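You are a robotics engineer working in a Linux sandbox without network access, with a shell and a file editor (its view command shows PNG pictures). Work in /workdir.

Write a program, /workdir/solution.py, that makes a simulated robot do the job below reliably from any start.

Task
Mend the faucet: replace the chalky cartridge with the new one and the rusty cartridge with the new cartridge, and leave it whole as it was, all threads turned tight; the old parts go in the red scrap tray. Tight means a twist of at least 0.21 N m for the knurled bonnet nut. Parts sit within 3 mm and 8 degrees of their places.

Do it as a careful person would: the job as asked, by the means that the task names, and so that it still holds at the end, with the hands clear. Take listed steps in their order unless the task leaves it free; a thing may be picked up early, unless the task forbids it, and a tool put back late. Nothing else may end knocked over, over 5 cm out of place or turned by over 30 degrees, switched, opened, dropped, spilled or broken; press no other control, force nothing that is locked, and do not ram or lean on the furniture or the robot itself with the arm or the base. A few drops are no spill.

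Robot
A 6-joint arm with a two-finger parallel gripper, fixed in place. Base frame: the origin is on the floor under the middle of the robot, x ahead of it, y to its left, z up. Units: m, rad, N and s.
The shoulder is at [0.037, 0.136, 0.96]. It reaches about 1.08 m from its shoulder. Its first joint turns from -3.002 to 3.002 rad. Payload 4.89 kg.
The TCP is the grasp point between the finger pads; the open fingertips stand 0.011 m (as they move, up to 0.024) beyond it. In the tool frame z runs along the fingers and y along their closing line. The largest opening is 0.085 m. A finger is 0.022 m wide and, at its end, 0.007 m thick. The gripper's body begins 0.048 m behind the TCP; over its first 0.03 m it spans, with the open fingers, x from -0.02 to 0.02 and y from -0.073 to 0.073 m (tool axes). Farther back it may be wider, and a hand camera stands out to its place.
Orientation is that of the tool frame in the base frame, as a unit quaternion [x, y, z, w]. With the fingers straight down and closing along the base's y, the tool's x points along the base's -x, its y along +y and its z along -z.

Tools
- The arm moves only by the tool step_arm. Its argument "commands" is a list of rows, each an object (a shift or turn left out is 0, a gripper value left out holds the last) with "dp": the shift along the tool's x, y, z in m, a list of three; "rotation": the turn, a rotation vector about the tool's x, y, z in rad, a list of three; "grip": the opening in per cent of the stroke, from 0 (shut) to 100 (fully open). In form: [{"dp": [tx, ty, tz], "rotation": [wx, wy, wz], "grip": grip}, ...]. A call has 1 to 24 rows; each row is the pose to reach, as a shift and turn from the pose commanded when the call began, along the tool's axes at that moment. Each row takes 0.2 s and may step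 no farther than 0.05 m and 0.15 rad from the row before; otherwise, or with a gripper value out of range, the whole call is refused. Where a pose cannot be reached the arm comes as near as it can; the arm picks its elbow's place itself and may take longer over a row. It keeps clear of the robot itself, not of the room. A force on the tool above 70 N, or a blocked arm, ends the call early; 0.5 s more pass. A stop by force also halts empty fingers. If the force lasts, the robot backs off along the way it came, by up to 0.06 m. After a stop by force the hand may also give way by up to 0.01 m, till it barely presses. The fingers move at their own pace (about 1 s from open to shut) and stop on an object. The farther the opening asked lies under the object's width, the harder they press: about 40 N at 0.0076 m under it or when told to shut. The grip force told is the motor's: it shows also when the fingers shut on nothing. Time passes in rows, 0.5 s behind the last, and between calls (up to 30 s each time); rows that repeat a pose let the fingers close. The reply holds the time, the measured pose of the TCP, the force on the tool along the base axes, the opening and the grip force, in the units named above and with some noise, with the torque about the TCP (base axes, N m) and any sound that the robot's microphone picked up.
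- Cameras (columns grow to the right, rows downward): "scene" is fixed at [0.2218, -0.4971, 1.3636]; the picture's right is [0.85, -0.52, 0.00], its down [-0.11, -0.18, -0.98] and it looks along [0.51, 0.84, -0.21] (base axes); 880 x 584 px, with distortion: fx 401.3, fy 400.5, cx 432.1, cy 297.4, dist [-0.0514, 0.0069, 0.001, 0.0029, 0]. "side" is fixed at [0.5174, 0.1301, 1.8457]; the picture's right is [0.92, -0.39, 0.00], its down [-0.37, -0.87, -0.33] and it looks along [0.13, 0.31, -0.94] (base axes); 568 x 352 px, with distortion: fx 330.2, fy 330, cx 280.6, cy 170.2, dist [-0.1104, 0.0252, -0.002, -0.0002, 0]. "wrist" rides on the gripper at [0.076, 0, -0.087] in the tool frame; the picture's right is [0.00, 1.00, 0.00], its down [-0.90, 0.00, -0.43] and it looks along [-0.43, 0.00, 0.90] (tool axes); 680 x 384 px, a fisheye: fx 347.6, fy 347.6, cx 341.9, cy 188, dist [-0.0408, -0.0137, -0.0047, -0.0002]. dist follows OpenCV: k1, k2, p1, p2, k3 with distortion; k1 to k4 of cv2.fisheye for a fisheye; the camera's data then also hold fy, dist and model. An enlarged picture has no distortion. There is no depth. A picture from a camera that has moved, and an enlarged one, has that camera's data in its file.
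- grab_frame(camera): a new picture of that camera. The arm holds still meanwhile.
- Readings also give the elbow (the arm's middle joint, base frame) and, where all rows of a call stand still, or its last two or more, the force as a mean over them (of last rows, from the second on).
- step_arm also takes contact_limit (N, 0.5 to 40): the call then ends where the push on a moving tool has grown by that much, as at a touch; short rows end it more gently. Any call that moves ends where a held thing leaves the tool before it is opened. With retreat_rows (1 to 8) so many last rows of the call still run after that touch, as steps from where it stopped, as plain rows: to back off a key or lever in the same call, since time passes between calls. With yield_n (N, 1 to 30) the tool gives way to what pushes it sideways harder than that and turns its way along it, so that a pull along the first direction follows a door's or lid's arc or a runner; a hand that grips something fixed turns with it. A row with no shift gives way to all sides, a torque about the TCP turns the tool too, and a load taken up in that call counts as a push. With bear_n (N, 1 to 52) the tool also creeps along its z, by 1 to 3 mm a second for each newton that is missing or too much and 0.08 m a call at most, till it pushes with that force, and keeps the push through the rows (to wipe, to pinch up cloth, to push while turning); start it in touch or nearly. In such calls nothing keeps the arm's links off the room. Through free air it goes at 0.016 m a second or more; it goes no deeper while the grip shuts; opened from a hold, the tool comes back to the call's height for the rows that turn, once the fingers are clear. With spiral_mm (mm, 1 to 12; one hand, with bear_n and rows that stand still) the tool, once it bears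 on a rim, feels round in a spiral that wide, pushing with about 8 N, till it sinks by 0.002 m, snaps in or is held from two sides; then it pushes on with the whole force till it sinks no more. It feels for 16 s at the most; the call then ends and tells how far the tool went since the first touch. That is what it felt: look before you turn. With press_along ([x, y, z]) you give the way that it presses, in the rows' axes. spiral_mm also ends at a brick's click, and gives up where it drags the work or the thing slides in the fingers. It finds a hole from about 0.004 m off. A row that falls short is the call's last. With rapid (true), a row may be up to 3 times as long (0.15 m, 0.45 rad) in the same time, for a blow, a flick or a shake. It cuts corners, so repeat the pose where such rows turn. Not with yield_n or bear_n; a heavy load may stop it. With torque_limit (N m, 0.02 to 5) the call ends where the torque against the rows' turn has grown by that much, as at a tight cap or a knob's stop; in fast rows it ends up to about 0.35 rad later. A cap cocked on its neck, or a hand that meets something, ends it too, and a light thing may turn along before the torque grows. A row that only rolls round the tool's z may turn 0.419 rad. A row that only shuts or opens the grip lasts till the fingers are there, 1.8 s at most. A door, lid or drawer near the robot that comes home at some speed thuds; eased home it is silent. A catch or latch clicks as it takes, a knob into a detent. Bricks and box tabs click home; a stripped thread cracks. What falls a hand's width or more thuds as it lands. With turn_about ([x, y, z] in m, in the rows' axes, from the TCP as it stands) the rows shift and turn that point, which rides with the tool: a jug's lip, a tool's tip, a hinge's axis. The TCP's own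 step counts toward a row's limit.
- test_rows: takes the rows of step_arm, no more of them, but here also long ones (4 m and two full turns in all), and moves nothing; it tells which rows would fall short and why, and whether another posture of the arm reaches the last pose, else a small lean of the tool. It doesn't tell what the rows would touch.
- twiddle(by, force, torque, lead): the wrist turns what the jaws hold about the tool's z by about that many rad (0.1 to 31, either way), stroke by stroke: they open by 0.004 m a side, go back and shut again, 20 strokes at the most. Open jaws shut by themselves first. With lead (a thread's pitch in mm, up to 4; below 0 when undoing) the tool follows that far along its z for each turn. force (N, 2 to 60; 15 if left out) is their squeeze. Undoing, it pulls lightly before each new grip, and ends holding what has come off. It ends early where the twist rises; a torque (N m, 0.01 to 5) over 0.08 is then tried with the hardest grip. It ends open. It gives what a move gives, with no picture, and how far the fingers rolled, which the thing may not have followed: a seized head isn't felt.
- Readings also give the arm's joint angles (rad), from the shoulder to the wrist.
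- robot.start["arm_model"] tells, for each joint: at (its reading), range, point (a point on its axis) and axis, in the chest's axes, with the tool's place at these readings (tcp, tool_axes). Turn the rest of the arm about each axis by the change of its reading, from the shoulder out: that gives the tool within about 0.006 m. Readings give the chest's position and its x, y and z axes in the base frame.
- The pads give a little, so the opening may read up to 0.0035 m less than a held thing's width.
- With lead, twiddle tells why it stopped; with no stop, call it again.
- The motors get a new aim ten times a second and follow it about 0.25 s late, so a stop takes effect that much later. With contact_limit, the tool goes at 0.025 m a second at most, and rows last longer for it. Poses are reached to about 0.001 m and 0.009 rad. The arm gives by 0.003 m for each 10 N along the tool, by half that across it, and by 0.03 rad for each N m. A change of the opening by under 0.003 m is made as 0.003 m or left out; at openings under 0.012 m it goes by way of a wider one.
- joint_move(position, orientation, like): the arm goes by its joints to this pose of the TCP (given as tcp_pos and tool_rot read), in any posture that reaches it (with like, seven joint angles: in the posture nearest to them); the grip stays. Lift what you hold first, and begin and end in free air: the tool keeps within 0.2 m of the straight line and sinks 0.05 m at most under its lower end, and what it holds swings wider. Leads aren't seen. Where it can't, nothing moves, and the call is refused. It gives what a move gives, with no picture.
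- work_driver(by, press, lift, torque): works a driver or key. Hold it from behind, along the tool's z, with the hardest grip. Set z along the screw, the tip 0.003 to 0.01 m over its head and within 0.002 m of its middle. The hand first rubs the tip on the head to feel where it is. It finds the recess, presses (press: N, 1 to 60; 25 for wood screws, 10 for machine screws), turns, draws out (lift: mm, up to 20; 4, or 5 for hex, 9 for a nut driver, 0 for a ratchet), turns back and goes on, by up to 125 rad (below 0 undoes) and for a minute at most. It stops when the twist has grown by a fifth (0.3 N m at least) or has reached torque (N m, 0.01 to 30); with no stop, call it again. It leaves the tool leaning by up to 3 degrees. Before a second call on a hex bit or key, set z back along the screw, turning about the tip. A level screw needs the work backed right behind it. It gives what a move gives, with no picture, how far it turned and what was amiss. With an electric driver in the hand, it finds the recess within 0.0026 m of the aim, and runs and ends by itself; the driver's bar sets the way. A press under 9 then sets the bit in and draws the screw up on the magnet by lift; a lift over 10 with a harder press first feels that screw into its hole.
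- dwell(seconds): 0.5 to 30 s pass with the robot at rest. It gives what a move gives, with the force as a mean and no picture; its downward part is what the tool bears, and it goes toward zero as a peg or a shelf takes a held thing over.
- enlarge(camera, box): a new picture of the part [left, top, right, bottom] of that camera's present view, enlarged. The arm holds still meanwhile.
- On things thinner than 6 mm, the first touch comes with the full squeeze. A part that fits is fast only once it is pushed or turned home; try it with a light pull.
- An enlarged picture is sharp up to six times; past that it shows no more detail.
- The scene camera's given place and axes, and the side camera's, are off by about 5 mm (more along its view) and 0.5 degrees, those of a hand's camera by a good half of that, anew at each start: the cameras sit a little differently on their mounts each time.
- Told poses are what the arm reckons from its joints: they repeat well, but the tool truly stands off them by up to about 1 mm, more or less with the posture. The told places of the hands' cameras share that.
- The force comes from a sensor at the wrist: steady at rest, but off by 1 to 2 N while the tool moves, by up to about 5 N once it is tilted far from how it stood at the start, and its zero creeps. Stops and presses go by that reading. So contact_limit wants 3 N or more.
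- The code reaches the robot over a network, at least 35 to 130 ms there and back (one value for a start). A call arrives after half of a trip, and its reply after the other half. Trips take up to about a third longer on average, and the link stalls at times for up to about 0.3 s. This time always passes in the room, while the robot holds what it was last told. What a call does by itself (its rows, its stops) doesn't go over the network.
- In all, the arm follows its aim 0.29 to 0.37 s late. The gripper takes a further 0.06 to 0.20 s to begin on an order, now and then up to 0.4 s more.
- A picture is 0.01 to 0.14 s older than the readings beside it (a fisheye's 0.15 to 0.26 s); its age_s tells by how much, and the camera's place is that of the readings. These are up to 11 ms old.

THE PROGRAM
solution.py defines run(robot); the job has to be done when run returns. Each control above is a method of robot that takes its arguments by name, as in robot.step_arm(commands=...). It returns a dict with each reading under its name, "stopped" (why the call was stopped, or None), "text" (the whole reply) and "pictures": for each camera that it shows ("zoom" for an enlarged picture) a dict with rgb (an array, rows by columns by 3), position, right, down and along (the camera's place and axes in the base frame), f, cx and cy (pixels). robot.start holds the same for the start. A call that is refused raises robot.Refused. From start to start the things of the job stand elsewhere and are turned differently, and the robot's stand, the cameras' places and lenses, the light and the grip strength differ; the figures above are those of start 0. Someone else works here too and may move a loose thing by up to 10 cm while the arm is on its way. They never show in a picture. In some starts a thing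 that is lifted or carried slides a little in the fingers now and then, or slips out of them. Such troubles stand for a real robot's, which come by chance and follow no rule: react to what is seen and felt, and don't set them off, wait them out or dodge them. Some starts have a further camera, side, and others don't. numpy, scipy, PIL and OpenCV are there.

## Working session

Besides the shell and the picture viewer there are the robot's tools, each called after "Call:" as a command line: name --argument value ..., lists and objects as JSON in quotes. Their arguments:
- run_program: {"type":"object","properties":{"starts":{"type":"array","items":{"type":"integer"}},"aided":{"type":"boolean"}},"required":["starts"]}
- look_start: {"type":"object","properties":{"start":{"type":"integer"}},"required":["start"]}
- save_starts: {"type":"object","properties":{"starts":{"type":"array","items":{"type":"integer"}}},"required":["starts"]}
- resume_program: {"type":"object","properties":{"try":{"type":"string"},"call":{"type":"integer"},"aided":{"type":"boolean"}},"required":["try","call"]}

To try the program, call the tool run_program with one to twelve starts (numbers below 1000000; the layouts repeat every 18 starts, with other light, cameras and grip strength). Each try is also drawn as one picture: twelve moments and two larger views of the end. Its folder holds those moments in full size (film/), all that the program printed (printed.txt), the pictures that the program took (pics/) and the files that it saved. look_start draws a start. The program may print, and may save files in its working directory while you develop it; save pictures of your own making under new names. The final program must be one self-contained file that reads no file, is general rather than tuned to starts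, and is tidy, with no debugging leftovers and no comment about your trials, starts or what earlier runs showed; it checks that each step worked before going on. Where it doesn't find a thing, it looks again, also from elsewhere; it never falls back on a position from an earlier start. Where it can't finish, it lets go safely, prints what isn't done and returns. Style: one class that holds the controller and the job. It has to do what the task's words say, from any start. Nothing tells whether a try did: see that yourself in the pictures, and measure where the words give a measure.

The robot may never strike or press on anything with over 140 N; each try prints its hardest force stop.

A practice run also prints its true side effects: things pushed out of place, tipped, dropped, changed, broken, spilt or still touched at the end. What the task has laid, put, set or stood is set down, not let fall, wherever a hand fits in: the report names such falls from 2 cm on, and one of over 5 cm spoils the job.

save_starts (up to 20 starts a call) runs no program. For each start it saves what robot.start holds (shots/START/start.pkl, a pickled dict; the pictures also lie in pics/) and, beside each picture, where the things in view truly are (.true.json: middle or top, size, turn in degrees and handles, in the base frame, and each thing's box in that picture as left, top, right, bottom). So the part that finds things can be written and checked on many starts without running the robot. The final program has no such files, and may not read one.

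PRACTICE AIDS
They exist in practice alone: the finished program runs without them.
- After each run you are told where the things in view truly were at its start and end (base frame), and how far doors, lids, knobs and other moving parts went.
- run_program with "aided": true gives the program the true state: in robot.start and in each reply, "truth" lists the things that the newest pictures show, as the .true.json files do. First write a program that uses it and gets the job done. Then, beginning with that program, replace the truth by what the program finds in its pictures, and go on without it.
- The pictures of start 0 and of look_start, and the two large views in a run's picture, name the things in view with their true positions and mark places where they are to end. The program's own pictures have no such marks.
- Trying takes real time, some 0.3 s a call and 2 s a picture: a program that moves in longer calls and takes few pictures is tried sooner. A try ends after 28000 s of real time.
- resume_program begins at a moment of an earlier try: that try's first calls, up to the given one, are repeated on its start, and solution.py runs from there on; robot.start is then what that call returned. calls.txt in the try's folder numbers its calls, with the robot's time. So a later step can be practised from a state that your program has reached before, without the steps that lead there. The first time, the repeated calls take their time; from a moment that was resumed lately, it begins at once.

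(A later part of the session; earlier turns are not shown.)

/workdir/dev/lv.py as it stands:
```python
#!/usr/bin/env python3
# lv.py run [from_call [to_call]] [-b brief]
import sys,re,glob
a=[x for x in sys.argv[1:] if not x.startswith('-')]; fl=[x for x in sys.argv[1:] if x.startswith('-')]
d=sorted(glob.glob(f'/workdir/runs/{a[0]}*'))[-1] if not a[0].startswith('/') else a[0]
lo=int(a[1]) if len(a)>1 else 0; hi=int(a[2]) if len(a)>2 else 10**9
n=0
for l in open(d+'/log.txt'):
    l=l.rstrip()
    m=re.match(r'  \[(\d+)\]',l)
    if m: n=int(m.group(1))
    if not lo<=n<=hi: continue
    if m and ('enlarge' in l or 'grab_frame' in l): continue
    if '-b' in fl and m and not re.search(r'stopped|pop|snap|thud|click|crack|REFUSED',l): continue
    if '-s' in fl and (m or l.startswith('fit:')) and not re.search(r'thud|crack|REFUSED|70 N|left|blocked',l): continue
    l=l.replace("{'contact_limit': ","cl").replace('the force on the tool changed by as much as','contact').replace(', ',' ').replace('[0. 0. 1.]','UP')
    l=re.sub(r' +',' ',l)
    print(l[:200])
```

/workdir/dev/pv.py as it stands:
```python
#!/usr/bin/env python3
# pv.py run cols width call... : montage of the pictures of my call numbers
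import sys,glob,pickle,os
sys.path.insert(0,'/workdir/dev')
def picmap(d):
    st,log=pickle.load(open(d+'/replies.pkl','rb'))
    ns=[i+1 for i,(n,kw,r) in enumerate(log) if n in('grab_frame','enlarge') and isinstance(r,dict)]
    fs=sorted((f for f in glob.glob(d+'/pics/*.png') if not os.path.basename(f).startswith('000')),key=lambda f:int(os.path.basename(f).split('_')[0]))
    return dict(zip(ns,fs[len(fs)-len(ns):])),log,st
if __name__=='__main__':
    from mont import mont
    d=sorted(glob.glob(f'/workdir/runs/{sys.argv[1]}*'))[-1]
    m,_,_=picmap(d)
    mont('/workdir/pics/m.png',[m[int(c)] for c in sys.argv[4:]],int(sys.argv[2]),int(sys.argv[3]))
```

```bash
cd /workdir; python3 dev/lv.py 019_start101 425 452 | cut -c1-175 | grep -v "^fit: .* q0.[0-4]"; 
```

```text
fit: [425] new cartridge q0.83 [0.1197 0.8557 0.7745] UP err[ 0.7 -0.3 2.5]
fit: [425] new cartridge q0.81 [0.1195 0.8549 0.7767] UP err[ 0.5 -1.1 4.7]
pick new cartridge [0.1195 0.8549 0.7767] UP
 [426] t813 2r g35 p[0.1251 0.8552 0.8944] q6 0.106 F[-0.6 0.4 1.1] Tz0.01 w0.0297
 [427] t815 5r p[0.1193 0.8548 0.8644] q6 0.103 F[-0.4 0.6 0.8] Tz0.02 w0.0297
 [428] t816 6r cl6} p[0.1198 0.8547 0.8349] q6 0.103 F[0.1 0.3 0.8] Tz0.0 w0.0297
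 [429] t818 2r g0 p[0.1198 0.8547 0.8349] q6 0.103 F[0.0 0.4 0.8] Tz0.01 w0.014
 [430] t820 3r cl12} p[0.1196 0.8545 0.842] q6 0.103 F[-0.3 0.3 -0.1] Tz-0.01 w0.014
plan_placing: [0.415 0.5305 0.8245] UP z[ 0.0021 0.0004 -1. ] x[-0.9816 -0.191 -0.0021]
TRUTH new cartridge [0.416 0.53 0.896] yaw 15.0 tilt 1
TRUTH new cartridge [0.25 0.652 0.856] yaw 20.0 tilt 0
 [431] t825 23r p[0.4144 0.5297 0.9262] q6 0.579 F[-0.4 0.4 0.6] Tz0.01 w0.014
fit: [432] new cartridge q0.80 [0.4144 0.5302 0.8678] [ 0.0004 -0.0038 1. ] err[-1.6 0.1 3.8]
fit: [432] new cartridge q0.80 [0.4144 0.5302 0.8678] [ 0.0004 -0.0038 1. ] err[-1.6 0.1 3.8]
fit: [432] new cartridge q0.80 [0.4144 0.5302 0.8678] [ 0.0004 -0.0038 1. ] err[-1.6 0.1 3.8]
fit: [432] new cartridge q0.80 [0.415 0.5303 0.8668] [-0.0051 -0.0048 1. ] err[-1.1 0.1 2.7]
fit: [432] new cartridge q0.82 [0.4151 0.5303 0.8666] [-0.0044 -0.0047 1. ] err[-1. 0.1 2.6]
fit: [432] new cartridge q0.56 [0.4303 0.5323 0.859 ] [-0.1908 -0.0406 0.9808] err[ 8.2 1. -5.6]
fit: [432] new cartridge q0.61 [0.4089 0.5291 0.8541] [0.5053 0.0941 0.8578] err[ 9. 2.1 -14.4]
measure_hold: new cartridge hold [ 0.026 0. 58.4037] [-0.0021 0. -1. ]
 [433] t826 3r p[0.4145 0.5296 0.9262] q6 0.579 F[-0.5 0.3 0.5] Tz0.01 w0.014
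 [434] t828 3r p[0.4145 0.5298 0.9158] q6 0.583 F[-0.2 0.3 0.8] Tz0.02 w0.014
 [435] t829 3r p[0.4145 0.5298 0.9159] q6 0.583 F[-0.2 0.4 0.6] Tz0.02 w0.014
 [436] t830 3r p[0.4151 0.5313 0.9156] q6 0.583 F[-0.3 0.3 0.4] Tz0.03 w0.014
 [437] t832 24r cl4} p[0.4151 0.5313 0.9155] q6 0.583 F[-0.1 0.5 0.9] Tz0.02 w0.014 stopped in row 4: contact was asked; the commanded pose now lies on the ro
 [438] t845 3r {'bear_n': 10 'spiral_mm': 4 'press_along': [0.003603394397522466 0.004364110992554987 0.9999839849137888]} p[0.4121 0.5302 0.8861] q6 0.597 F[0.3 0.5 2.4] Tz0.
 [439] t846 3r p[0.4121 0.5302 0.8861] q6 0.597 F[-1.0 -0.3 5.7] Tz0.02 w0.014
 [440] t847 2r p[0.4121 0.5302 0.8861] q6 0.599 F[-1.8 -1.3 10.4] Tz0.02 w0.014
 [441] t849 4r p[0.4121 0.5302 0.8861] q6 0.599 F[-0.3 0.4 3.3] Tz0.02 w0.014
 [442] t850 1r p[0.4122 0.5302 0.8861] q6 0.597 F[-0.1 0.6 0.9] Tz0.02 w0.014
 [443] t853 14r p[0.4152 0.531 0.9268] q6 0.583 F[-0.3 0.1 -0.2] Tz-0.01 w0.014
PRINT Trying again to fit the new cold cartridge: the new cartridge does not go on
 [444] t855 3r cl12} p[0.4146 0.5308 0.9345] q6 0.583 F[-0.2 0.1 0.1] Tz0.01 w0.014
TRUTH new cartridge [0.172 0.707 1.045] yaw 89.0 tilt 13
TRUTH new cartridge [0.25 0.652 0.856] yaw 20.0 tilt 0
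 [445] t859 17r p[0.1733 0.7113 1.0745] q6 -0.171 F[-0.1 0.3 0.0] Tz0.03 w0.014
TRUTH new cartridge [0.41 0.528 1.044] yaw 65.0 tilt 13
 [447] t862 13r p[0.4131 0.5314 1.0738] q6 -0.194 F[-0.3 0.3 -0.1] Tz0.03 w0.014
plan_placing: [0.4052 0.4795 0.8202] UP z[ 0.0012 0.0017 -1. ] x[-0.5538 -0.8327 -0.0021]
TRUTH new cartridge [0.405 0.48 0.874] yaw 64.0 tilt 1
TRUTH new cartridge [0.25 0.652 0.856] yaw 20.0 tilt 0
 [449] t865 10r p[0.4049 0.4785 0.9031] q6 -0.265 F[-0.4 0.2 0.4] Tz0.02 w0.014
 [450] t867 3r p[0.4045 0.4792 0.9032] q6 -0.267 F[-0.3 0.4 0.2] Tz0.03 w0.014
 [451] t870 11r cl4} p[0.4045 0.4791 0.8831] q6 -0.267 F[-0.3 0.2 0.3] Tz0.0 w0.014
 [452] t871 23r cl3.5} p[0.4045 0.4793 0.8817] q6 -0.267 F[-0.2 0.2 0.4] Tz-0.01 w0.014 stopped in row 6: contact was asked; the commanded pose now lies on the ro
```

```bash
cd /workdir; python3 dev/lv.py 019_start104 165 184 | cut -c1-175 | grep -v "^fit: .* q0.[0-4]"; python3 dev/lv.py 019_start103 447 640 -s | cut -c1-175 
```

```text
 [165] t299 2r g100 p[0.746 -0.1013 0.9345] q6 -1.391 F[-0.2 0.2 0.0] Tz0.01 w0.0852
 [166] t302 15r p[0.7408 0.0584 0.8927] q6 0.063 F[0.4 0.3 0.0] Tz0.01 w0.0852
fit: [167] new cartridge q0.84 [0.7406 0.0591 0.7736] UP err[-0.4 -0.9 1.6]
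fit: [167] new cartridge q0.84 [0.7401 0.0592 0.7748] UP err[-0.9 -0.8 2.8]
pick new cartridge [0.7401 0.0592 0.7748] UP
 [168] t305 2r g35 p[0.7408 0.0583 0.8927] q6 0.063 F[0.3 0.3 -0.1] Tz0.01 w0.0296
 [169] t306 5r p[0.7402 0.059 0.8625] q6 0.065 F[0.1 0.1 0.0] Tz0.01 w0.0296
 [170] t308 6r cl6} p[0.7402 0.0591 0.8333] q6 0.065 F[-0.1 -0.2 0.0] Tz0.02 w0.0296
 [171] t310 2r g0 p[0.7402 0.059 0.8333] q6 0.065 F[-0.3 -0.3 0.4] Tz0.02 w0.0139
 [172] t312 3r cl12} p[0.7403 0.0591 0.8411] q6 0.065 F[0.2 0.4 -0.5] Tz0.0 w0.0139
plan_placing: [ 0.7453 -0.1017 0.8246] UP z[ 0.0001 -0.0001 -1. ] x[-0.7657 0.6432 -0.0002]
TRUTH new cartridge [0.746 -0.101 0.898] yaw 95.0 tilt 1
 [173] t315 11r p[0.7455 -0.1016 0.9268] q6 0.358 F[0.0 0.8 -0.1] Tz0.01 w0.0139
TRUTH new cartridge [0.679 0.09 0.804] yaw -156.0 tilt 0
fit: [174] new cartridge q0.84 [ 0.7454 -0.1014 0.8678] [ 0.002 -0.0008 1. ] err[-0.6 -0.4 1.8]
fit: [174] new cartridge q0.84 [ 0.7454 -0.1014 0.8678] [ 0.002 -0.0008 1. ] err[-0.6 -0.4 1.8]
fit: [174] new cartridge q0.84 [ 0.7454 -0.1014 0.8678] [ 0.002 -0.0008 1. ] err[-0.6 -0.4 1.8]
fit: [174] new cartridge q0.85 [ 0.7459 -0.1018 0.8663] [ 0.008 -0.0058 1. ] err[ 0.1 -0.9 0.3]
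fit: [174] new cartridge q0.85 [ 0.7459 -0.1018 0.8662] [ 0.0085 -0.0062 0.9999] err[ 0.2 -1. 0.2]
fit: [174] new cartridge q0.60 [ 0.7577 -0.1123 0.859 ] [-0.15 0.1267 0.9805] err[ 6.9 -7.2 -7.6]
fit: [174] new cartridge q0.56 [ 0.7395 -0.0965 0.8569] [ 0.4183 -0.3501 0.8381] err[ 6.9 -6.7 -14.3]
measure_hold: new cartridge hold [ 0.1596 0. 58.9791] [-0.0002 0. -1. ]
 [175] t316 3r p[0.7454 -0.1016 0.9277] q6 0.358 F[0.0 0.7 0.2] Tz0.01 w0.0139
 [176] t318 3r p[0.7456 -0.1016 0.9162] q6 0.358 F[0.0 0.5 0.0] Tz0.02 w0.0139
 [177] t322 24r cl4} p[0.745 -0.1013 0.8864] q6 0.358 F[-0.5 0.4 -0.2] Tz0.01 w0.0139 stopped in row 23: contact was asked; the commanded pose now lies on the r
 [178] t324 3r p[0.7452 -0.1013 0.8857] q6 0.356 F[-3.1 2.0 3.1] Tz0.02 w0.0139
 [179] t325 3r p[0.7452 -0.1013 0.8857] q6 0.358 F[-4.1 2.6 6.9] Tz0.01 w0.0139
 [180] t326 2r p[0.7452 -0.1012 0.8856] q6 0.358 F[-4.7 2.6 9.1] Tz0.02 w0.0139
 [181] t328 3r p[0.7452 -0.1013 0.8857] q6 0.358 F[-3.6 2.1 5.0] Tz0.01 w0.0139
 [182] t329 2r p[0.7452 -0.1014 0.8857] q6 0.356 F[-2.5 1.6 0.9] Tz0.01 w0.0139
 [183] t332 15r p[0.7457 -0.102 0.9274] q6 0.358 F[0.1 0.2 -0.2] Tz0.0 w0.0139
PRINT Trying again to fit the new hot cartridge: the new cartridge does not go on
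 [184] t334 3r cl12} p[0.7455 -0.1021 0.9355] q6 0.358 F[0.3 -0.2 -0.6] Tz-0.01 w0.0139
TRUTH new cartridge [0.745 -0.003 1.046] yaw 133.0 tilt 12
PRINT Trying again to fit the new cold cartridge: the new cartridge does not go on
TRUTH new cartridge [0.322 0.73 1.046] yaw -33.0 tilt 12
TRUTH new cartridge [0.388 0.665 0.856] yaw 76.0 tilt 0
TRUTH new cartridge [0.515 0.506 1.047] yaw -55.0 tilt 12
plan_placing: [0.5177 0.4581 0.821 ] UP z[ 0.0002 0.0002 -1. ] x[-0.6664 -0.7456 -0.0003]
TRUTH new cartridge [0.518 0.46 0.875] yaw -55.0 tilt 1
TRUTH new cartridge [0.388 0.665 0.856] yaw 76.0 tilt 0
fit_cartridge == cold valve call 459
centre cold valve moves [ 0.0565 -0.2332]
pick new cartridge [0.5185 0.4587 0.821 ] UP
plan_placing: [0.5192 0.5075 0.825 ] UP z[-0.0033 -0. -1. ] x[-1. -0.0002 0.0033]
measure_hold: new cartridge hold [-0.3036 0. 59.2785] [ 0.0033 -0. -1. ]
fit_cartridge == cold valve call 484
pick new cartridge [0.5188 0.5058 0.8296] UP
plan_placing: [0.5192 0.5075 0.825 ] UP z[ 0.0021 0.0001 -1. ] x[-0.9988 -0.049 -0.0021]
measure_hold: new cartridge hold [ 0.2579 0. 61.3991] [-0.0021 0. -1. ]
fit_cartridge == cold valve call 508
pick new cartridge [0.5185 0.5055 0.8299] UP
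plan_placing: [0.5192 0.5075 0.825 ] UP z[ 0.002 0.0001 -1. ] x[-0.9988 -0.0488 -0.002 ]
measure_hold: new cartridge hold [ 0.4893 0. 60.802 ] [-0.002 0. -1. ]
PRINT Trying again to fit the new cold cartridge: the new cartridge does not go on
TRUTH new cartridge [0.322 0.729 1.043] yaw -13.0 tilt 13
TRUTH new cartridge [0.388 0.665 0.856] yaw 76.0 tilt 0
TRUTH new cartridge [0.514 0.504 1.045] yaw -35.0 tilt 13
plan_placing: [0.5017 0.4581 0.821 ] UP z[ 0.0013 0.0015 -1. ] x[-0.6688 -0.7435 -0.002 ]
TRUTH new cartridge [0.501 0.458 0.876] yaw -35.0 tilt 1
TRUTH new cartridge [0.388 0.665 0.856] yaw 76.0 tilt 0
fit_cartridge == cold valve call 543
centre cold valve moves [-0.5483 0.5467]
pick new cartridge [0.5012 0.4575 0.821 ] UP
plan_placing: [0.5187 0.5081 0.825 ] UP z[ 0.0019 0. -1. ] x[-0.9998 -0.0182 -0.0019]
measure_hold: new cartridge hold [ 0.0087 0. 57.8652] [-0.0019 0. -1. ]
fit_cartridge == cold valve call 568
pick new cartridge [0.5169 0.5081 0.8294] UP
plan_placing: [0.5187 0.5081 0.825 ] UP z[-0. 0. -1.] x[-0.2075 -0.9782 -0. ]
measure_hold: new cartridge hold [-0.2087 -0. 62.1744] [ 0. -0. -1.]
fit_cartridge == cold valve call 591
centre cold valve moves [ 0.0216 -1.8609]
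fit_nut == cold valve call 597
pick cold nut [0.5737 0.5127 0.821 ] UP
plan_placing: [0.5187 0.5062 0.8515] UP z[-0.0014 -0.0004 -1. ] x[-0.9659 -0.2588 0.0015]
TRUTH knurled bonnet nut [0.518 0.507 0.912] yaw -133.0 tilt 0
measure_hold: cold nut hold [ 0.844 -0. 24.0495] [ 0.0195 -0. -0.9998]
fit_nut == cold valve call 617
tighten == cold valve call 620
```

```bash
cd /workdir; python3 dev/lv.py 019_start103 459 510 | cut -c1-175 | grep -v "^fit: .* q0.[0-5]" | grep -v "^ \[.*\] t.* [123]r p"; grep calibrate runs/019_start10[0-9]/log.txt | cut -c1-200; python3 dev/pv.py 019_start103 3 400 463 475 486 2>&1 | tail -1
```

```text
 [459] t871 4r p[0.5177 0.4582 0.9303] q6 -0.258 F[-0.9 -0.4 -0.6] Tz0.01 w0.0456
fit_cartridge == cold valve call 459
 [460] t874 13r p[0.519 0.5075 0.9352] q6 0.995 F[-0.1 -0.6 -0.5] Tz0.01 w0.0456
 [462] t880 22r p[0.5192 0.5083 0.9354] q6 -1.396 F[-0.4 -0.4 -0.5] Tz0.01 w0.0456
centre cold valve moves [ 0.0565 -0.2332]
 [464] t881 2r g54 p[0.5192 0.5083 0.9354] q6 -1.396 F[-0.6 -0.4 -0.5] Tz0.01 w0.0456
 [465] t885 16r p[0.5175 0.4586 0.9396] q6 0.058 F[-0.4 0.3 -0.5] Tz0.01 w0.0456
fit: [466] new cartridge q0.84 [0.5179 0.4585 0.8225] UP err[-0.1 -0.5 2.5]
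fit: [466] new cartridge q0.83 [0.5185 0.4587 0.821 ] UP err[ 0.5 -0.3 1. ]
pick new cartridge [0.5185 0.4587 0.821 ] UP
 [467] t887 2r g35 p[0.5174 0.4586 0.9396] q6 0.058 F[-0.7 0.1 -0.4] Tz0.02 w0.0296
 [468] t888 5r p[0.5183 0.4587 0.9094] q6 0.056 F[0.0 -0.1 -1.1] Tz0.02 w0.0296
 [469] t890 7r cl6} p[0.5183 0.4589 0.8795] q6 0.054 F[-0.6 -0.6 -0.7] Tz0.02 w0.0296
 [470] t892 2r g0 p[0.5183 0.4589 0.8794] q6 0.054 F[-0.6 -0.2 -0.7] Tz0.02 w0.0139
 [471] t894 3r cl12} p[0.5183 0.4586 0.8875] q6 0.054 F[-0.2 0.5 -1.0] Tz0.01 w0.0139
plan_placing: [0.5192 0.5075 0.825 ] UP z[-0.0033 -0. -1. ] x[-1. -0.0002 0.0033]
 [472] t896 9r p[0.5188 0.5078 0.9281] q6 0.637 F[-0.9 -0.1 -1.5] Tz0.01 w0.0139
fit: [473] new cartridge q0.78 [0.5189 0.5081 0.8688] [ 0.0007 -0. 1. ] err[0.9 0.1 0.8]
fit: [473] new cartridge q0.78 [0.5189 0.5081 0.8688] [ 0.0007 -0. 1. ] err[0.9 0.1 0.8]
fit: [473] new cartridge q0.78 [0.5189 0.5081 0.8688] [ 0.0007 -0. 1. ] err[0.9 0.1 0.8]
fit: [473] new cartridge q0.86 [0.5181 0.5081 0.8694] [0.0208 0. 0.9998] err[0.8 0.1 1.4]
fit: [473] new cartridge q0.86 [0.5181 0.5081 0.8694] [0.0208 0. 0.9998] err[0.8 0.1 1.4]
measure_hold: new cartridge hold [-0.3036 0. 59.2785] [ 0.0033 -0. -1. ]
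 [476] t905 24r cl4} p[0.5193 0.5077 0.8838] q6 0.637 F[-0.5 -0.1 -0.4] Tz0.02 w0.0139 stopped in row 24: contact was asked; the commanded pose now lies on the r
 [484] t914 2r g35 p[0.5194 0.5078 0.8838] q6 0.637 F[-0.4 0.0 -0.2] Tz0.02 w0.0299
fit_cartridge == cold valve call 484
 [485] t915 2r g35 p[0.5194 0.5078 0.8838] q6 0.637 F[-0.1 0.2 -0.2] Tz0.02 w0.0299
 [486] t917 6r p[0.5192 0.5068 0.9432] q6 0.59 F[0.3 0.6 -0.4] Tz0.01 w0.0299
fit: [487] new cartridge q0.99 [0.5176 0.5077 0.8296] UP err[-1.4 -0.3 5.6]
fit: [487] new cartridge q0.80 [0.52 0.5078 0.825 ] UP err[ 1. -0.2 1. ]
 [488] t918 2r g35 p[0.5192 0.5068 0.9432] q6 0.59 F[0.2 0.2 -0.6] Tz0.01 w0.0299
 [489] t922 14r p[0.5172 0.5076 0.948] q6 -0.716 F[-0.9 -0.2 0.0] Tz0.01 w0.0299
fit: [490] new cartridge q0.99 [0.5188 0.5058 0.8297] UP err[-0.2 -2.2 5.7]
fit: [490] new cartridge q0.99 [0.5188 0.5058 0.8296] UP err[-0.2 -2.2 5.6]
pick new cartridge [0.5188 0.5058 0.8296] UP
 [491] t923 2r g35 p[0.5172 0.5076 0.948] q6 -0.716 F[-0.9 -0.1 -0.2] Tz0.01 w0.0299
 [492] t927 14r p[0.5191 0.5058 0.9184] q6 0.585 F[-0.3 -0.5 -0.3] Tz0.01 w0.0299
 [493] t929 7r cl6} p[0.5192 0.506 0.8875] q6 0.585 F[-0.5 -0.1 -1.0] Tz0.02 w0.0299
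 [495] t932 2r g0 p[0.5189 0.5069 0.888] q6 0.585 F[-0.2 2.5 -0.8] Tz0.02 w0.0139
 [496] t935 11r cl12} p[0.5191 0.5062 0.9206] q6 0.585 F[0.2 0.1 -0.3] Tz0.01 w0.0139
plan_placing: [0.5192 0.5075 0.825 ] UP z[ 0.0021 0.0001 -1. ] x[-0.9988 -0.049 -0.0021]
 [497] t937 5r p[0.5192 0.5074 0.9273] q6 0.586 F[0.3 0.3 -0.8] Tz0.01 w0.0139
fit: [498] new cartridge q0.71 [0.5189 0.5086 0.8659] [ 0.0022 -0.0039 1. ] err[1. 0.5 1.9]
fit: [498] new cartridge q0.71 [0.5189 0.5086 0.8659] [ 0.0022 -0.0039 1. ] err[1. 0.5 1.9]
fit: [498] new cartridge q0.71 [0.5189 0.5086 0.8659] [ 0.0022 -0.0039 1. ] err[1. 0.5 1.9]
fit: [498] new cartridge q0.74 [0.5179 0.5086 0.868 ] [-0.0008 -0.004 1. ] err[-0.1 0.5 4. ]
fit: [498] new cartridge q0.72 [0.5179 0.5086 0.868 ] [-0.0005 -0.004 1. ] err[-0.1 0.5 4. ]
fit: [498] new cartridge q0.63 [0.5138 0.5075 0.8548] [0.441 0.0185 0.8973] err[ 9.9 0.1 -12.4]
fit: [498] new cartridge q0.63 [0.5138 0.5075 0.8548] [0.4413 0.0185 0.8972] err[ 9.9 0.1 -12.5]
measure_hold: new cartridge hold [ 0.2579 0. 61.3991] [-0.0021 0. -1. ]
 [501] t945 24r cl4} p[0.5192 0.5077 0.8877] q6 0.588 F[0.4 -0.1 -0.1] Tz0.03 w0.0139 stopped in row 24: contact was asked; the commanded pose now lies on the r
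 [508] t954 2r g35 p[0.5193 0.5078 0.8876] q6 0.588 F[0.2 -0.2 -0.2] Tz0.03 w0.0292
fit_cartridge == cold valve call 508
 [509] t955 2r g35 p[0.5193 0.5078 0.8876] q6 0.588 F[0.0 -0.5 -0.2] Tz0.02 w0.0292
 [510] t957 6r p[0.5192 0.5076 0.9434] q6 0.588 F[0.4 0.1 -0.6] Tz0.0 w0.0292
runs/019_start100/log.txt:calibrate: mount [ 0.1277 -1.6927  1.2363 -2.9735  3.6551 -0.8994] cast [1.0497 1.0034 0.9471]
runs/019_start101/log.txt:calibrate: mount [  3.2818   1.6658   0.1503  -4.3342 -11.5232  18.4362] cast [1.0291 1.0152 0.9558]
runs/019_start102/log.txt:calibrate: mount [-2.6405 -0.7407 -0.4695 -3.9147  9.1008 -4.9544] cast [1.0645 1.0057 0.9299]
runs/019_start103/log.txt:calibrate: mount [ 1.8141 -1.8391 -0.3869 -1.8601 -0.7665 -1.069 ] cast [1.0071 1.0242 0.9689]
runs/019_start104/log.txt:calibrate: mount [-0.159  -1.2946 -6.5167 -4.7037 -4.4895 -0.8305] cast [0.9775 1.0087 1.0131]
runs/019_start105/log.txt:calibrate: mount [-1.7456  0.0691 -3.1107 -7.4425  0.5101  0.2479] cast [1.0426 1.0076 0.9504]
runs/019_start106/log.txt:calibrate: mount [ 0.3971  0.6762 -1.0831 -5.1716 -4.7207 -0.0973] cast [1.0378 1.0065 0.9558]
runs/019_start107/log.txt:calibrate: mount [-1.5003 -0.9195 -4.3424 -0.3272  2.4601 -8.9663] cast [1.0219 1.0114 0.9675]
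runs/019_start108/log.txt:calibrate: mount [-0.6743  0.479  -5.8826 -8.0699 -5.2896  5.6327] cast [1.0766 1.0109 0.913 ]
runs/019_start109/log.txt:calibrate: mount [ -0.6195  -2.5882  -3.6026  -2.9954   7.0574 -16.5265] cast [1.0186 1.0115 0.9696]
KeyError: 475
```

```bash
cd /workdir; python3 dev/lv.py 019_start105 60 90 | cut -c1-175 | grep -v "^fit: .* q0.[0-5]" | head -32; echo; python3 dev/lv.py 019_start110 398 404 | cut -c1-175;  python3 dev/lv.py 019_start110 404 520 -s | cut -c1-175 | grep -v "^plan_pl\|^measure"; echo;  python3 dev/lv.py 019_start108 578 625 | cut -c1-175 | grep -v "^fit: .* q0.[0-4]" | head -40
```

```text
fit: [60] hot handle q0.99 [0.317 0.7522 0.8258] UP err[-0. -0.8 1.3]
fit: [60] hot handle q0.99 [0.3172 0.7525 0.8246] UP err[ 0.2 -0.5 0.1]
pick hot handle [0.3172 0.7525 0.8246] UP
 [61] t82 2r g70 p[0.3178 0.7527 0.9422] q6 0.093 F[0.0 -0.1 0.1] Tz-0.01 w0.0592
 [62] t84 5r p[0.3178 0.753 0.9124] q6 0.093 F[0.1 0.1 0.2] Tz-0.01 w0.0592
 [63] t86 6r cl6} p[0.3177 0.753 0.8827] q6 0.093 F[0.2 -0.2 0.3] Tz-0.01 w0.0592
 [64] t88 3r p[0.3177 0.7529 0.8828] q6 0.093 F[-0.1 -0.4 0.4] Tz-0.01 w0.0592
 [65] t89 3r p[0.3177 0.7529 0.8828] q6 0.093 F[0.1 0.0 0.3] Tz-0.02 w0.0592
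 [66] t90 3r p[0.317 0.7522 0.8827] q6 0.093 F[0.0 0.0 0.5] Tz-0.04 w0.0592
 [67] t92 2r g0 p[0.3167 0.7525 0.8824] q6 0.093 F[-0.2 -0.2 0.2] Tz-0.04 w0.0432
 [68] t98 24r cl40} p[0.317 0.7529 0.9542] q6 0.093 F[-0.2 -0.3 -1.2] Tz-0.05 w0.0432 pop
plan_placing: [0.4721 0.8035 0.7601] UP z[-0.0009 0.0044 -1. ] x[ 0.1929 -0.9812 -0.0045]
TRUTH hot handle [0.472 0.807 0.801] yaw -2.0 tilt 35
 [69] t102 13r p[0.4746 0.8052 0.8629] q6 -0.822 F[2.0 0.0 31.0] Tz-0.03 w0.0
PRINT Trying again to take off the hot handle: the hot handle slipped out
TRUTH hot handle [0.489 0.806 0.782] yaw -32.0 tilt 89
 [70] t105 2r g19 p[0.4758 0.806 0.8637] q6 -0.822 F[-0.2 -0.4 -0.8] Tz-0.02 w0.016
 [71] t106 4r p[0.4716 0.8027 0.8934] q6 -0.82 F[0.4 0.0 -0.7] Tz-0.04 w0.016
take_off_handle == hot valve call 71
search hot handle [0.4756 0.8065 0.7601] UP
 [72] t110 15r p[0.4025 0.7017 1.0747] q6 -0.161 F[0.1 0.0 0.2] Tz-0.02 w0.016
 [73] t112 2r g100 p[0.4025 0.7018 1.0747] q6 -0.161 F[0.1 0.1 0.3] Tz-0.01 w0.0851
fit: [75] hot handle q0.99 [0.4552 0.8006 0.7816] [0.9853 0.1707 0.0054] err[ 1.1 0.7 -0.2]
fit: [75] hot handle q0.99 [0.4552 0.8006 0.7816] [0.9853 0.1707 0.0054] err[ 1.1 0.7 -0.2]
fit: [75] hot handle q0.74 [0.5038 0.809 0.7819] [-0.9853 -0.1707 -0.0055] err[-20.2 -3. -0.3]
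fit: [75] hot handle q0.74 [0.5038 0.809 0.7819] [-0.9853 -0.1707 -0.0055] err[-20.2 -3. -0.3]
fit: [75] hot handle q0.99 [0.4552 0.8006 0.7817] [0.9853 0.1708 0.0052] err[ 1.1 0.7 -0.1]
fit: [75] hot handle q0.99 [0.4552 0.8006 0.7817] [0.9853 0.1708 0.0052] err[ 1.1 0.7 -0.1]
fit: [76] hot handle q0.64 [0.6927 0.9264 0.7666] [ 0.6318 -0.7746 0.0304] err[226.1 92.9 -14.3]
 [80] t118 14r p[0.4407 0.7914 0.9756] q6 0.71 F[-0.1 -0.1 0.0] Tz-0.01 w0.0851
fit: [81] hot handle q0.98 [0.4546 0.7999 0.7837] [0.9852 0.1711 0.0036] err[ 0.6 -0.1 1.8]
fit: [81] hot handle q0.98 [0.4546 0.7999 0.7837] [0.9852 0.1711 0.0036] err[ 0.6 -0.1 1.8]

 [398] t746 24r p[0.4078 0.6037 0.8792] q6 -0.552 F[0.5 -0.5 -0.3] Tz-0.01 w0.0327
 [399] t750 16r p[0.4081 0.6039 0.8794] q6 -2.751 F[0.3 -0.4 -0.9] Tz-0.01 w0.0327
 [400] t752 3r p[0.4081 0.604 0.8822] q6 -2.751 F[0.5 0.2 -1.2] Tz-0.01 w0.0327
 [401] t755 14r cl12} p[0.4081 0.604 0.9232] q6 -2.751 F[0.5 -0.7 -1.3] Tz-0.03 w0.0327
plan_placing: [0.461 0.6203 0.82 ] UP z[-0.0004 -0.0001 -1. ] x[ 0.9799 0.1995 -0.0005]
TRUTH knurled bonnet nut [0.449 0.623 0.828] yaw -85.0 tilt 180
 [402] t757 7r p[0.461 0.6202 0.8918] q6 -2.529 F[-0.1 0.2 0.3] Tz0.01 w0.0 stopped in row 5: the held thing left the tool; the commanded pose is now the measured one
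PRINT Trying again to take off the cold nut: the cold nut slipped out
 [403] t758 2r g19 p[0.461 0.62 0.8919] q6 -2.529 F[-0.3 -0.1 0.5] Tz0.0 w0.0159
 [404] t760 4r p[0.4609 0.6201 0.9419] q6 -2.529 F[0.8 -0.2 0.0] Tz-0.02 w0.0159
take_off_nut == cold valve call 404
search cold nut [0.4609 0.6201 0.76 ] UP
take_off_nut == cold valve call 404
search cold nut [0.4609 0.6201 0.76 ] UP
scrap_cartridge == cold valve call 417
pick rusty cartridge [0.4082 0.6037 0.8245] UP
TRUTH rusty cartridge [0.419 0.587 1.049] yaw -68.0 tilt 11
TRUTH rusty cartridge [0.521 0.44 0.836] yaw -84.0 tilt 0
scrap_cartridge == cold valve call 430
fit_cartridge == cold valve call 433
centre cold valve moves [-0.0518 0.0292]
turn_up new cartridge [0.0762 0.9119 0.7701] [-0.6818 -0.7267 0.0839]
pick new cartridge [0.0762 0.9119 0.7701] [-0.6818 -0.7267 0.0839]
TRUTH new cartridge [0.197 0.72 0.877] yaw 141.0 tilt 1
TRUTH new cartridge [0.258 0.741 0.856] yaw 110.0 tilt 0
fit_cartridge == cold valve call 452
pick new cartridge [0.1967 0.7202 0.82 ] UP
TRUTH new cartridge [0.409 0.604 0.9] yaw 95.0 tilt 0
fit_cartridge == cold valve call 476
centre cold valve moves [-0.5642 0.4726]
fit_nut == cold valve call 479
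turn_up cold nut [0.4479 0.6227 0.8358] [-0.0114 0.0023 -0.9999]
pick cold nut [0.4479 0.6227 0.8358] [-0.0114 0.0023 -0.9999]
PRINT Trying again to put on and tighten the cold nut: no room to put the cold nut
TRUTH knurled bonnet nut [0.18 0.77 1.053] yaw -32.0 tilt 163
TRUTH knurled bonnet nut [0.406 0.604 1.054] yaw -53.0 tilt 163
TRUTH knurled bonnet nut [0.438 0.649 0.854] yaw -84.0 tilt 179
fit_nut == cold valve call 499
turn_up cold nut [0.437 0.6487 0.8363] [ 0. 0. -1.]
pick cold nut [0.437 0.6487 0.8363] [ 0. 0. -1.]
PRINT Trying again to put on and tighten the cold nut: no room to put the cold nut
TRUTH knurled bonnet nut [0.179 0.769 1.053] yaw -32.0 tilt 169
TRUTH knurled bonnet nut [0.405 0.603 1.054] yaw -53.0 tilt 169
TRUTH knurled bonnet nut [0.437 0.648 0.854] yaw -84.0 tilt 180
fit_nut == cold valve call 519

fit: [578] cold handle q0.99 [0.7703 0.1625 0.7833] [-0.1201 0.9927 -0.014 ] err[-1.9 21.7 0.8]
fit: [578] cold handle q1.00 [0.7705 0.1627 0.7826] [-0.1212 0.9926 -0.0103] err[-1.8 22. 0.3]
fit: [578] cold handle q0.94 [0.7641 0.2111 0.784 ] [ 0.1205 -0.9926 0.0122] err[ 0.4 -0.1 2.4]
fit: [578] cold handle q0.91 [0.7643 0.2113 0.7833] [ 0.1211 -0.9926 0.011 ] err[0.6 0.1 1.7]
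fit: [578] cold handle q0.99 [0.7703 0.1625 0.7833] [-0.1201 0.9927 -0.0148] err[-1.9 21.7 0.8]
fit: [578] cold handle q1.00 [0.7704 0.1625 0.7832] [-0.12 0.9927 -0.0149] err[-1.8 21.8 0.7]
fit: [580] cold handle q0.55 [0.9168 0.254 0.7728] [0.5418 0.5796 0.6087] err[168. 98.6 12.4]
fit: [581] cold handle q0.51 [0.9477 0.2741 0.8039] [ 0.721 -0.66 0.2111] err[205.3 74.7 29.3]
fit: [581] cold handle q0.57 [0.9468 0.2742 0.8089] [ 0.7081 -0.6653 0.2365] err[203.9 74.6 35.3]
fit: [581] cold handle q0.56 [0.9129 0.2589 0.7714] [0.5416 0.5802 0.6083] err[164.1 103.5 11. ]
fit: [584] cold handle q0.70 [0.4909 0.5098 0.8225] [-0.717 -0.6429 -0.2693] err[-143.6 37.9 -47.1]
fit: [584] cold handle q0.86 [0.483 0.5341 0.8037] [-0.8259 -0.4143 -0.3824] err[-155.4 70.4 -69.8]
fit: [584] cold handle q0.66 [0.4711 0.5384 0.7947] [-0.6002 -0.7897 -0.1269] err[-159.2 61.4 -69.8]
fit: [584] cold handle q0.50 [0.4494 0.4974 0.7919] [0.7617 0.5579 0.3296] err[-132.6 68.2 -56.4]
fit: [584] cold handle q0.74 [0.445 0.5027 0.7854] [0.7373 0.6249 0.2567] err[-137.8 75.9 -65.5]
fit: [584] cold handle q0.75 [0.4856 0.5274 0.8059] [-0.7567 -0.5567 -0.3427] err[-150.3 58.6 -66.2]
 [585] t1057 18r p[0.7716 0.1485 0.9762] q6 -1.655 F[-0.4 0.2 0.5] Tz0.0 w0.0847
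fit: [586] cold handle q0.98 [0.7696 0.1615 0.7868] [-0.1203 0.9925 -0.0209] err[-2.7 20.7 4. ]
fit: [586] cold handle q0.98 [0.7696 0.1615 0.7868] [-0.1203 0.9925 -0.0209] err[-2.7 20.7 4.1]
fit: [586] cold handle q0.98 [0.7696 0.1615 0.7868] [-0.1203 0.9925 -0.0209] err[-2.7 20.7 4.1]
fit: [586] cold handle q0.98 [0.7696 0.1615 0.7868] [-0.1203 0.9925 -0.0209] err[-2.7 20.7 4.1]
fit: [586] cold handle q0.90 [0.7635 0.2107 0.786 ] [ 0.1235 -0.9923 0.0094] err[-0.1 -0.6 4.3]
fit: [586] cold handle q0.90 [0.7635 0.2107 0.786 ] [ 0.1235 -0.9923 0.0093] err[-0.1 -0.6 4.3]
PRINT Trying again to put on the cold handle: no way to grasp the cold handle
 [587] t1058 2r g100 p[0.7716 0.1485 0.9763] q6 -1.655 F[-0.4 0.3 0.5] Tz0.0 w0.0847
 [588] t1060 4r p[0.7716 0.1488 1.0266] q6 -1.655 F[-0.1 0.3 -0.1] Tz-0.01 w0.0847
fit_handle == cold valve call 588
search cold handle [0.7696 0.1615 0.7868] [-0.1203 0.9925 -0.0209]
 [589] t1064 16r p[0.7203 0.1745 1.0751] q6 -0.18 F[-0.8 -0.4 -0.2] Tz-0.01 w0.0847
 [590] t1065 2r g100 p[0.7203 0.1745 1.0751] q6 -0.18 F[-0.7 -0.5 -0.2] Tz-0.01 w0.0847
fit: [592] cold handle q0.81 [0.7701 0.1625 0.7819] [-0.1214 0.9925 -0.0113] err[-2.2 21.8 -0.5]
fit: [592] cold handle q0.81 [0.7701 0.1625 0.7819] [-0.1214 0.9925 -0.0113] err[-2.2 21.8 -0.5]
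fit: [592] cold handle q0.99 [0.7636 0.2113 0.7829] [ 0.1216 -0.9925 0.0117] err[-0.1 0.1 1.3]
fit: [592] cold handle q0.99 [0.7636 0.2113 0.7829] [ 0.1215 -0.9925 0.0123] err[-0.1 0.1 1.3]
fit: [592] cold handle q0.68 [0.7707 0.1625 0.7858] [-0.1155 0.9933 -0.005 ] err[-1.4 21.8 3.6]
fit: [592] cold handle q0.81 [0.7701 0.1625 0.7818] [-0.1213 0.9925 -0.0114] err[-2.2 21.8 -0.6]
fit: [598] cold handle q0.80 [0.4885 0.5189 0.8222] [-0.7287 -0.6521 -0.2091] err[-146.4 46.7 -45.2]
fit: [598] cold handle q0.91 [0.4893 0.5256 0.8168] [-0.8205 -0.4619 -0.3369] err[-148.8 60.2 -55.2]
fit: [598] cold handle q0.64 [0.475 0.5389 0.7872] [-0.6627 -0.7488 0.0108] err[-157.5 63.3 -72.4]
fit: [598] cold handle q0.85 [0.492 0.5238 0.814 ] [-0.8042 -0.474 -0.3586] err[-145.5 58. -58.7]
```

```bash
cd /workdir; python3 dev/lv.py 019_start108 300 660 -s | cut -c1-175 | grep -i "handle\|thud" | head -24; grep -n "TRUTH cold handle" runs/019_start108/log.txt | head; for s in 100 101 102 103 104 105 106 107 108 109 110 111; do echo $s $(grep -c "^search" runs/019_start$s/log.txt) $(grep "^TRUTH" runs/019_start$s/log.txt | grep -i "tray\|demonstration" | cut -c1-60| head -3); done
```

```text
fit_handle == hot valve call 305
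pick hot handle [0.6092 0.4485 0.8249] UP
fit_handle == hot valve call 320
take_off_handle == cold valve call 323
pick cold handle [0.6992 0.2657 0.8253] UP
TRUTH cold handle [0.775 0.117 0.819] yaw -34.0 tilt 0
take_off_handle == cold valve call 345
fit_handle == cold valve call 571
TRUTH cold handle [0.769 0.162 0.786] yaw 8.0 tilt 90
TRUTH cold handle [0.769 0.167 0.785] yaw 11.0 tilt 94
search cold handle [0.7754 0.1174 0.7606] UP
TRUTH cold handle [0.768 0.176 0.782] yaw 7.0 tilt 89
PRINT Trying again to put on the cold handle: no way to grasp the cold handle
fit_handle == cold valve call 588
search cold handle [0.7696 0.1615 0.7868] [-0.1203 0.9925 -0.0209]
turn_up cold handle [0.7633 0.2117 0.7849] [ 0.1233 -0.9924 -0.0007]
pick cold handle [0.7633 0.2117 0.7849] [ 0.1233 -0.9924 -0.0007]
TRUTH cold handle [0.554 0.46 0.911] yaw 25.0 tilt 1
fit_handle == cold valve call 615
pick cold handle [0.5534 0.4601 0.8206] UP
TRUTH cold handle [0.7 0.268 0.939] yaw -63.0 tilt 1
measure_hold: cold handle hold [-0.2378 0. 58.8946] [ 0.0044 0. -1. ]
fit_handle == cold valve call 639
pick cold handle [0.6992 0.2662 0.8253] UP
553:TRUTH cold handle [0.775, 0.117, 0.819] yaw -34.0 tilt 0
862:TRUTH cold handle [0.769, 0.162, 0.786] yaw 8.0 tilt 90
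864:TRUTH cold handle [0.769, 0.167, 0.785] yaw 11.0 tilt 94
869:TRUTH cold handle [0.768, 0.176, 0.782] yaw 7.0 tilt 89
997:TRUTH cold handle [0.554, 0.46, 0.911] yaw 25.0 tilt 1
1017:TRUTH cold handle [0.7, 0.268, 0.939] yaw -63.0 tilt 1
100 2
101 2
102 2
103 2
104 3
105 3
106 2
107 2
108 4
109 2
110 3
111 2
```

```bash
cd /workdir; sed -n '549,560p;856,868p' runs/019_start108/log.txt | cut -c1-210; python3 dev/lv.py 019_start104 0 2000 -s | grep -A3 -B3 "^search" | cut -c1-160 | tail -9; python3 dev/pv.py 019_start108 2 600 $(python3 - <<'E'
import sys; sys.path.insert(0,'/workdir/dev')
from pv import picmap
m,_,_=picmap('/workdir/runs/019_start108'); print(*[k for k in m if 325<k<334][-1:],*[k for k in m if 345<k<352][:1],*[k for k in m if 572<k<578])
E
)
```

```text
  [338] t596 2r g0 p[0.6994, 0.265, 0.8836] q6 0.066 F[-2.3, -2.7, 3.1] Tz0.02 w0.0435  
  [339] t602 24r {'contact_limit': 40} p[0.6987, 0.2652, 0.9523] q6 0.066 F[0.2, 0.2, -1.2] Tz-0.02 w0.0435  pop
  [340] t603 1r {'contact_limit': 40} p[0.6986, 0.2651, 0.9551] q6 0.066 F[-0.4, 0.2, -1.0] Tz0.0 w0.0435  
plan_placing: [0.7752 0.1166 0.7606] [0. 0. 1.] z[ 0.0017  0.0013 -1.    ] x[-0.7925 -0.6099 -0.0021]
TRUTH cold handle [0.775, 0.117, 0.819] yaw -34.0 tilt 0
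  [341] t606 12r  p[0.7748, 0.1165, 0.8435] q6 -0.679 F[-0.1, 0.3, -0.1] Tz-0.01 w0.0435  
  [342] t607 3r  p[0.7748, 0.1165, 0.8435] q6 -0.679 F[0.0, 0.0, -0.3] Tz-0.01 w0.0435  
  [343] t610 11r {'contact_limit': 4} p[0.7752, 0.1167, 0.8226] q6 -0.679 F[-0.2, 0.0, -0.5] Tz0.0 w0.0435  
  [344] t612 23r {'contact_limit': 3.5} p[0.7755, 0.1168, 0.8194] q6 -0.679 F[-0.2, 0.0, 0.2] Tz0.01 w0.0435 stopped in row 9: the force on the tool changed by as much as was asked; the commanded pose now lies 
  [345] t614 2r g70 p[0.7755, 0.1168, 0.8195] q6 -0.679 F[-0.2, 0.1, 0.1] Tz0.01 w0.06  
take_off_handle == cold valve call 345
  [346] t615 2r g71 p[0.7755, 0.1168, 0.8195] q6 -0.679 F[0.0, -0.1, 0.0] Tz0.01 w0.06  
  [570] t1041 13r  p[0.6997, 0.2665, 0.9325] q6 0.065 F[-0.1, 0.4, -0.1] Tz0.0 w0.0487  
  [571] enlarge [287, 121, 401, 235]
fit: [571] cold nut q0.78 [0.6991 0.2662 0.8462] [0. 0. 1.] err[0.1 0.2 1.3]
fit: [571] cold nut q0.77 [0.6995 0.2662 0.8456] [0. 0. 1.] err[0.5 0.2 0.8]
fit_handle == cold valve call 571
  [572] t1043 2r g70 p[0.6997, 0.2665, 0.9325] q6 0.065 F[0.1, 0.4, -0.2] Tz0.0 w0.06  
TRUTH cold handle [0.769, 0.162, 0.786] yaw 8.0 tilt 90
  [573] t1046 10r  p[0.776, 0.1174, 0.879] q6 -0.183 F[-0.2, 0.1, 0.4] Tz-0.02 w0.06  
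TRUTH cold handle [0.769, 0.167, 0.785] yaw 11.0 tilt 94
  [574] enlarge [241, 72, 447, 278]
fit: [574] cold handle q0.01 [0.7707 0.1127 0.7624] [0. 0. 1.] err[  1.7 -54.3  12.9]
fit: [574] cold handle q0.02 [0.7746 0.1126 0.7606] [0. 0. 1.] err[  5.6 -54.4  11.1]
search cold handle [0.7754 0.1174 0.7606] [0. 0. 1.]
pick hot handle [ 0.7455 -0.1015 0.8246] UP
--
fit_nut == cold valve call 614
fit_handle == cold valve call 617
TRUTH cold handle [0.779 0.006 0.796] yaw -63.0 tilt 2
search cold handle [0.8674 0.0042 0.76 ] UP
cap_turn: 29.999999999999996
pick cold handle [0.7804 0.0056 0.7619] UP
TRUTH cold handle [0.734 -0.306 0.936] yaw -93.0 tilt 0
```

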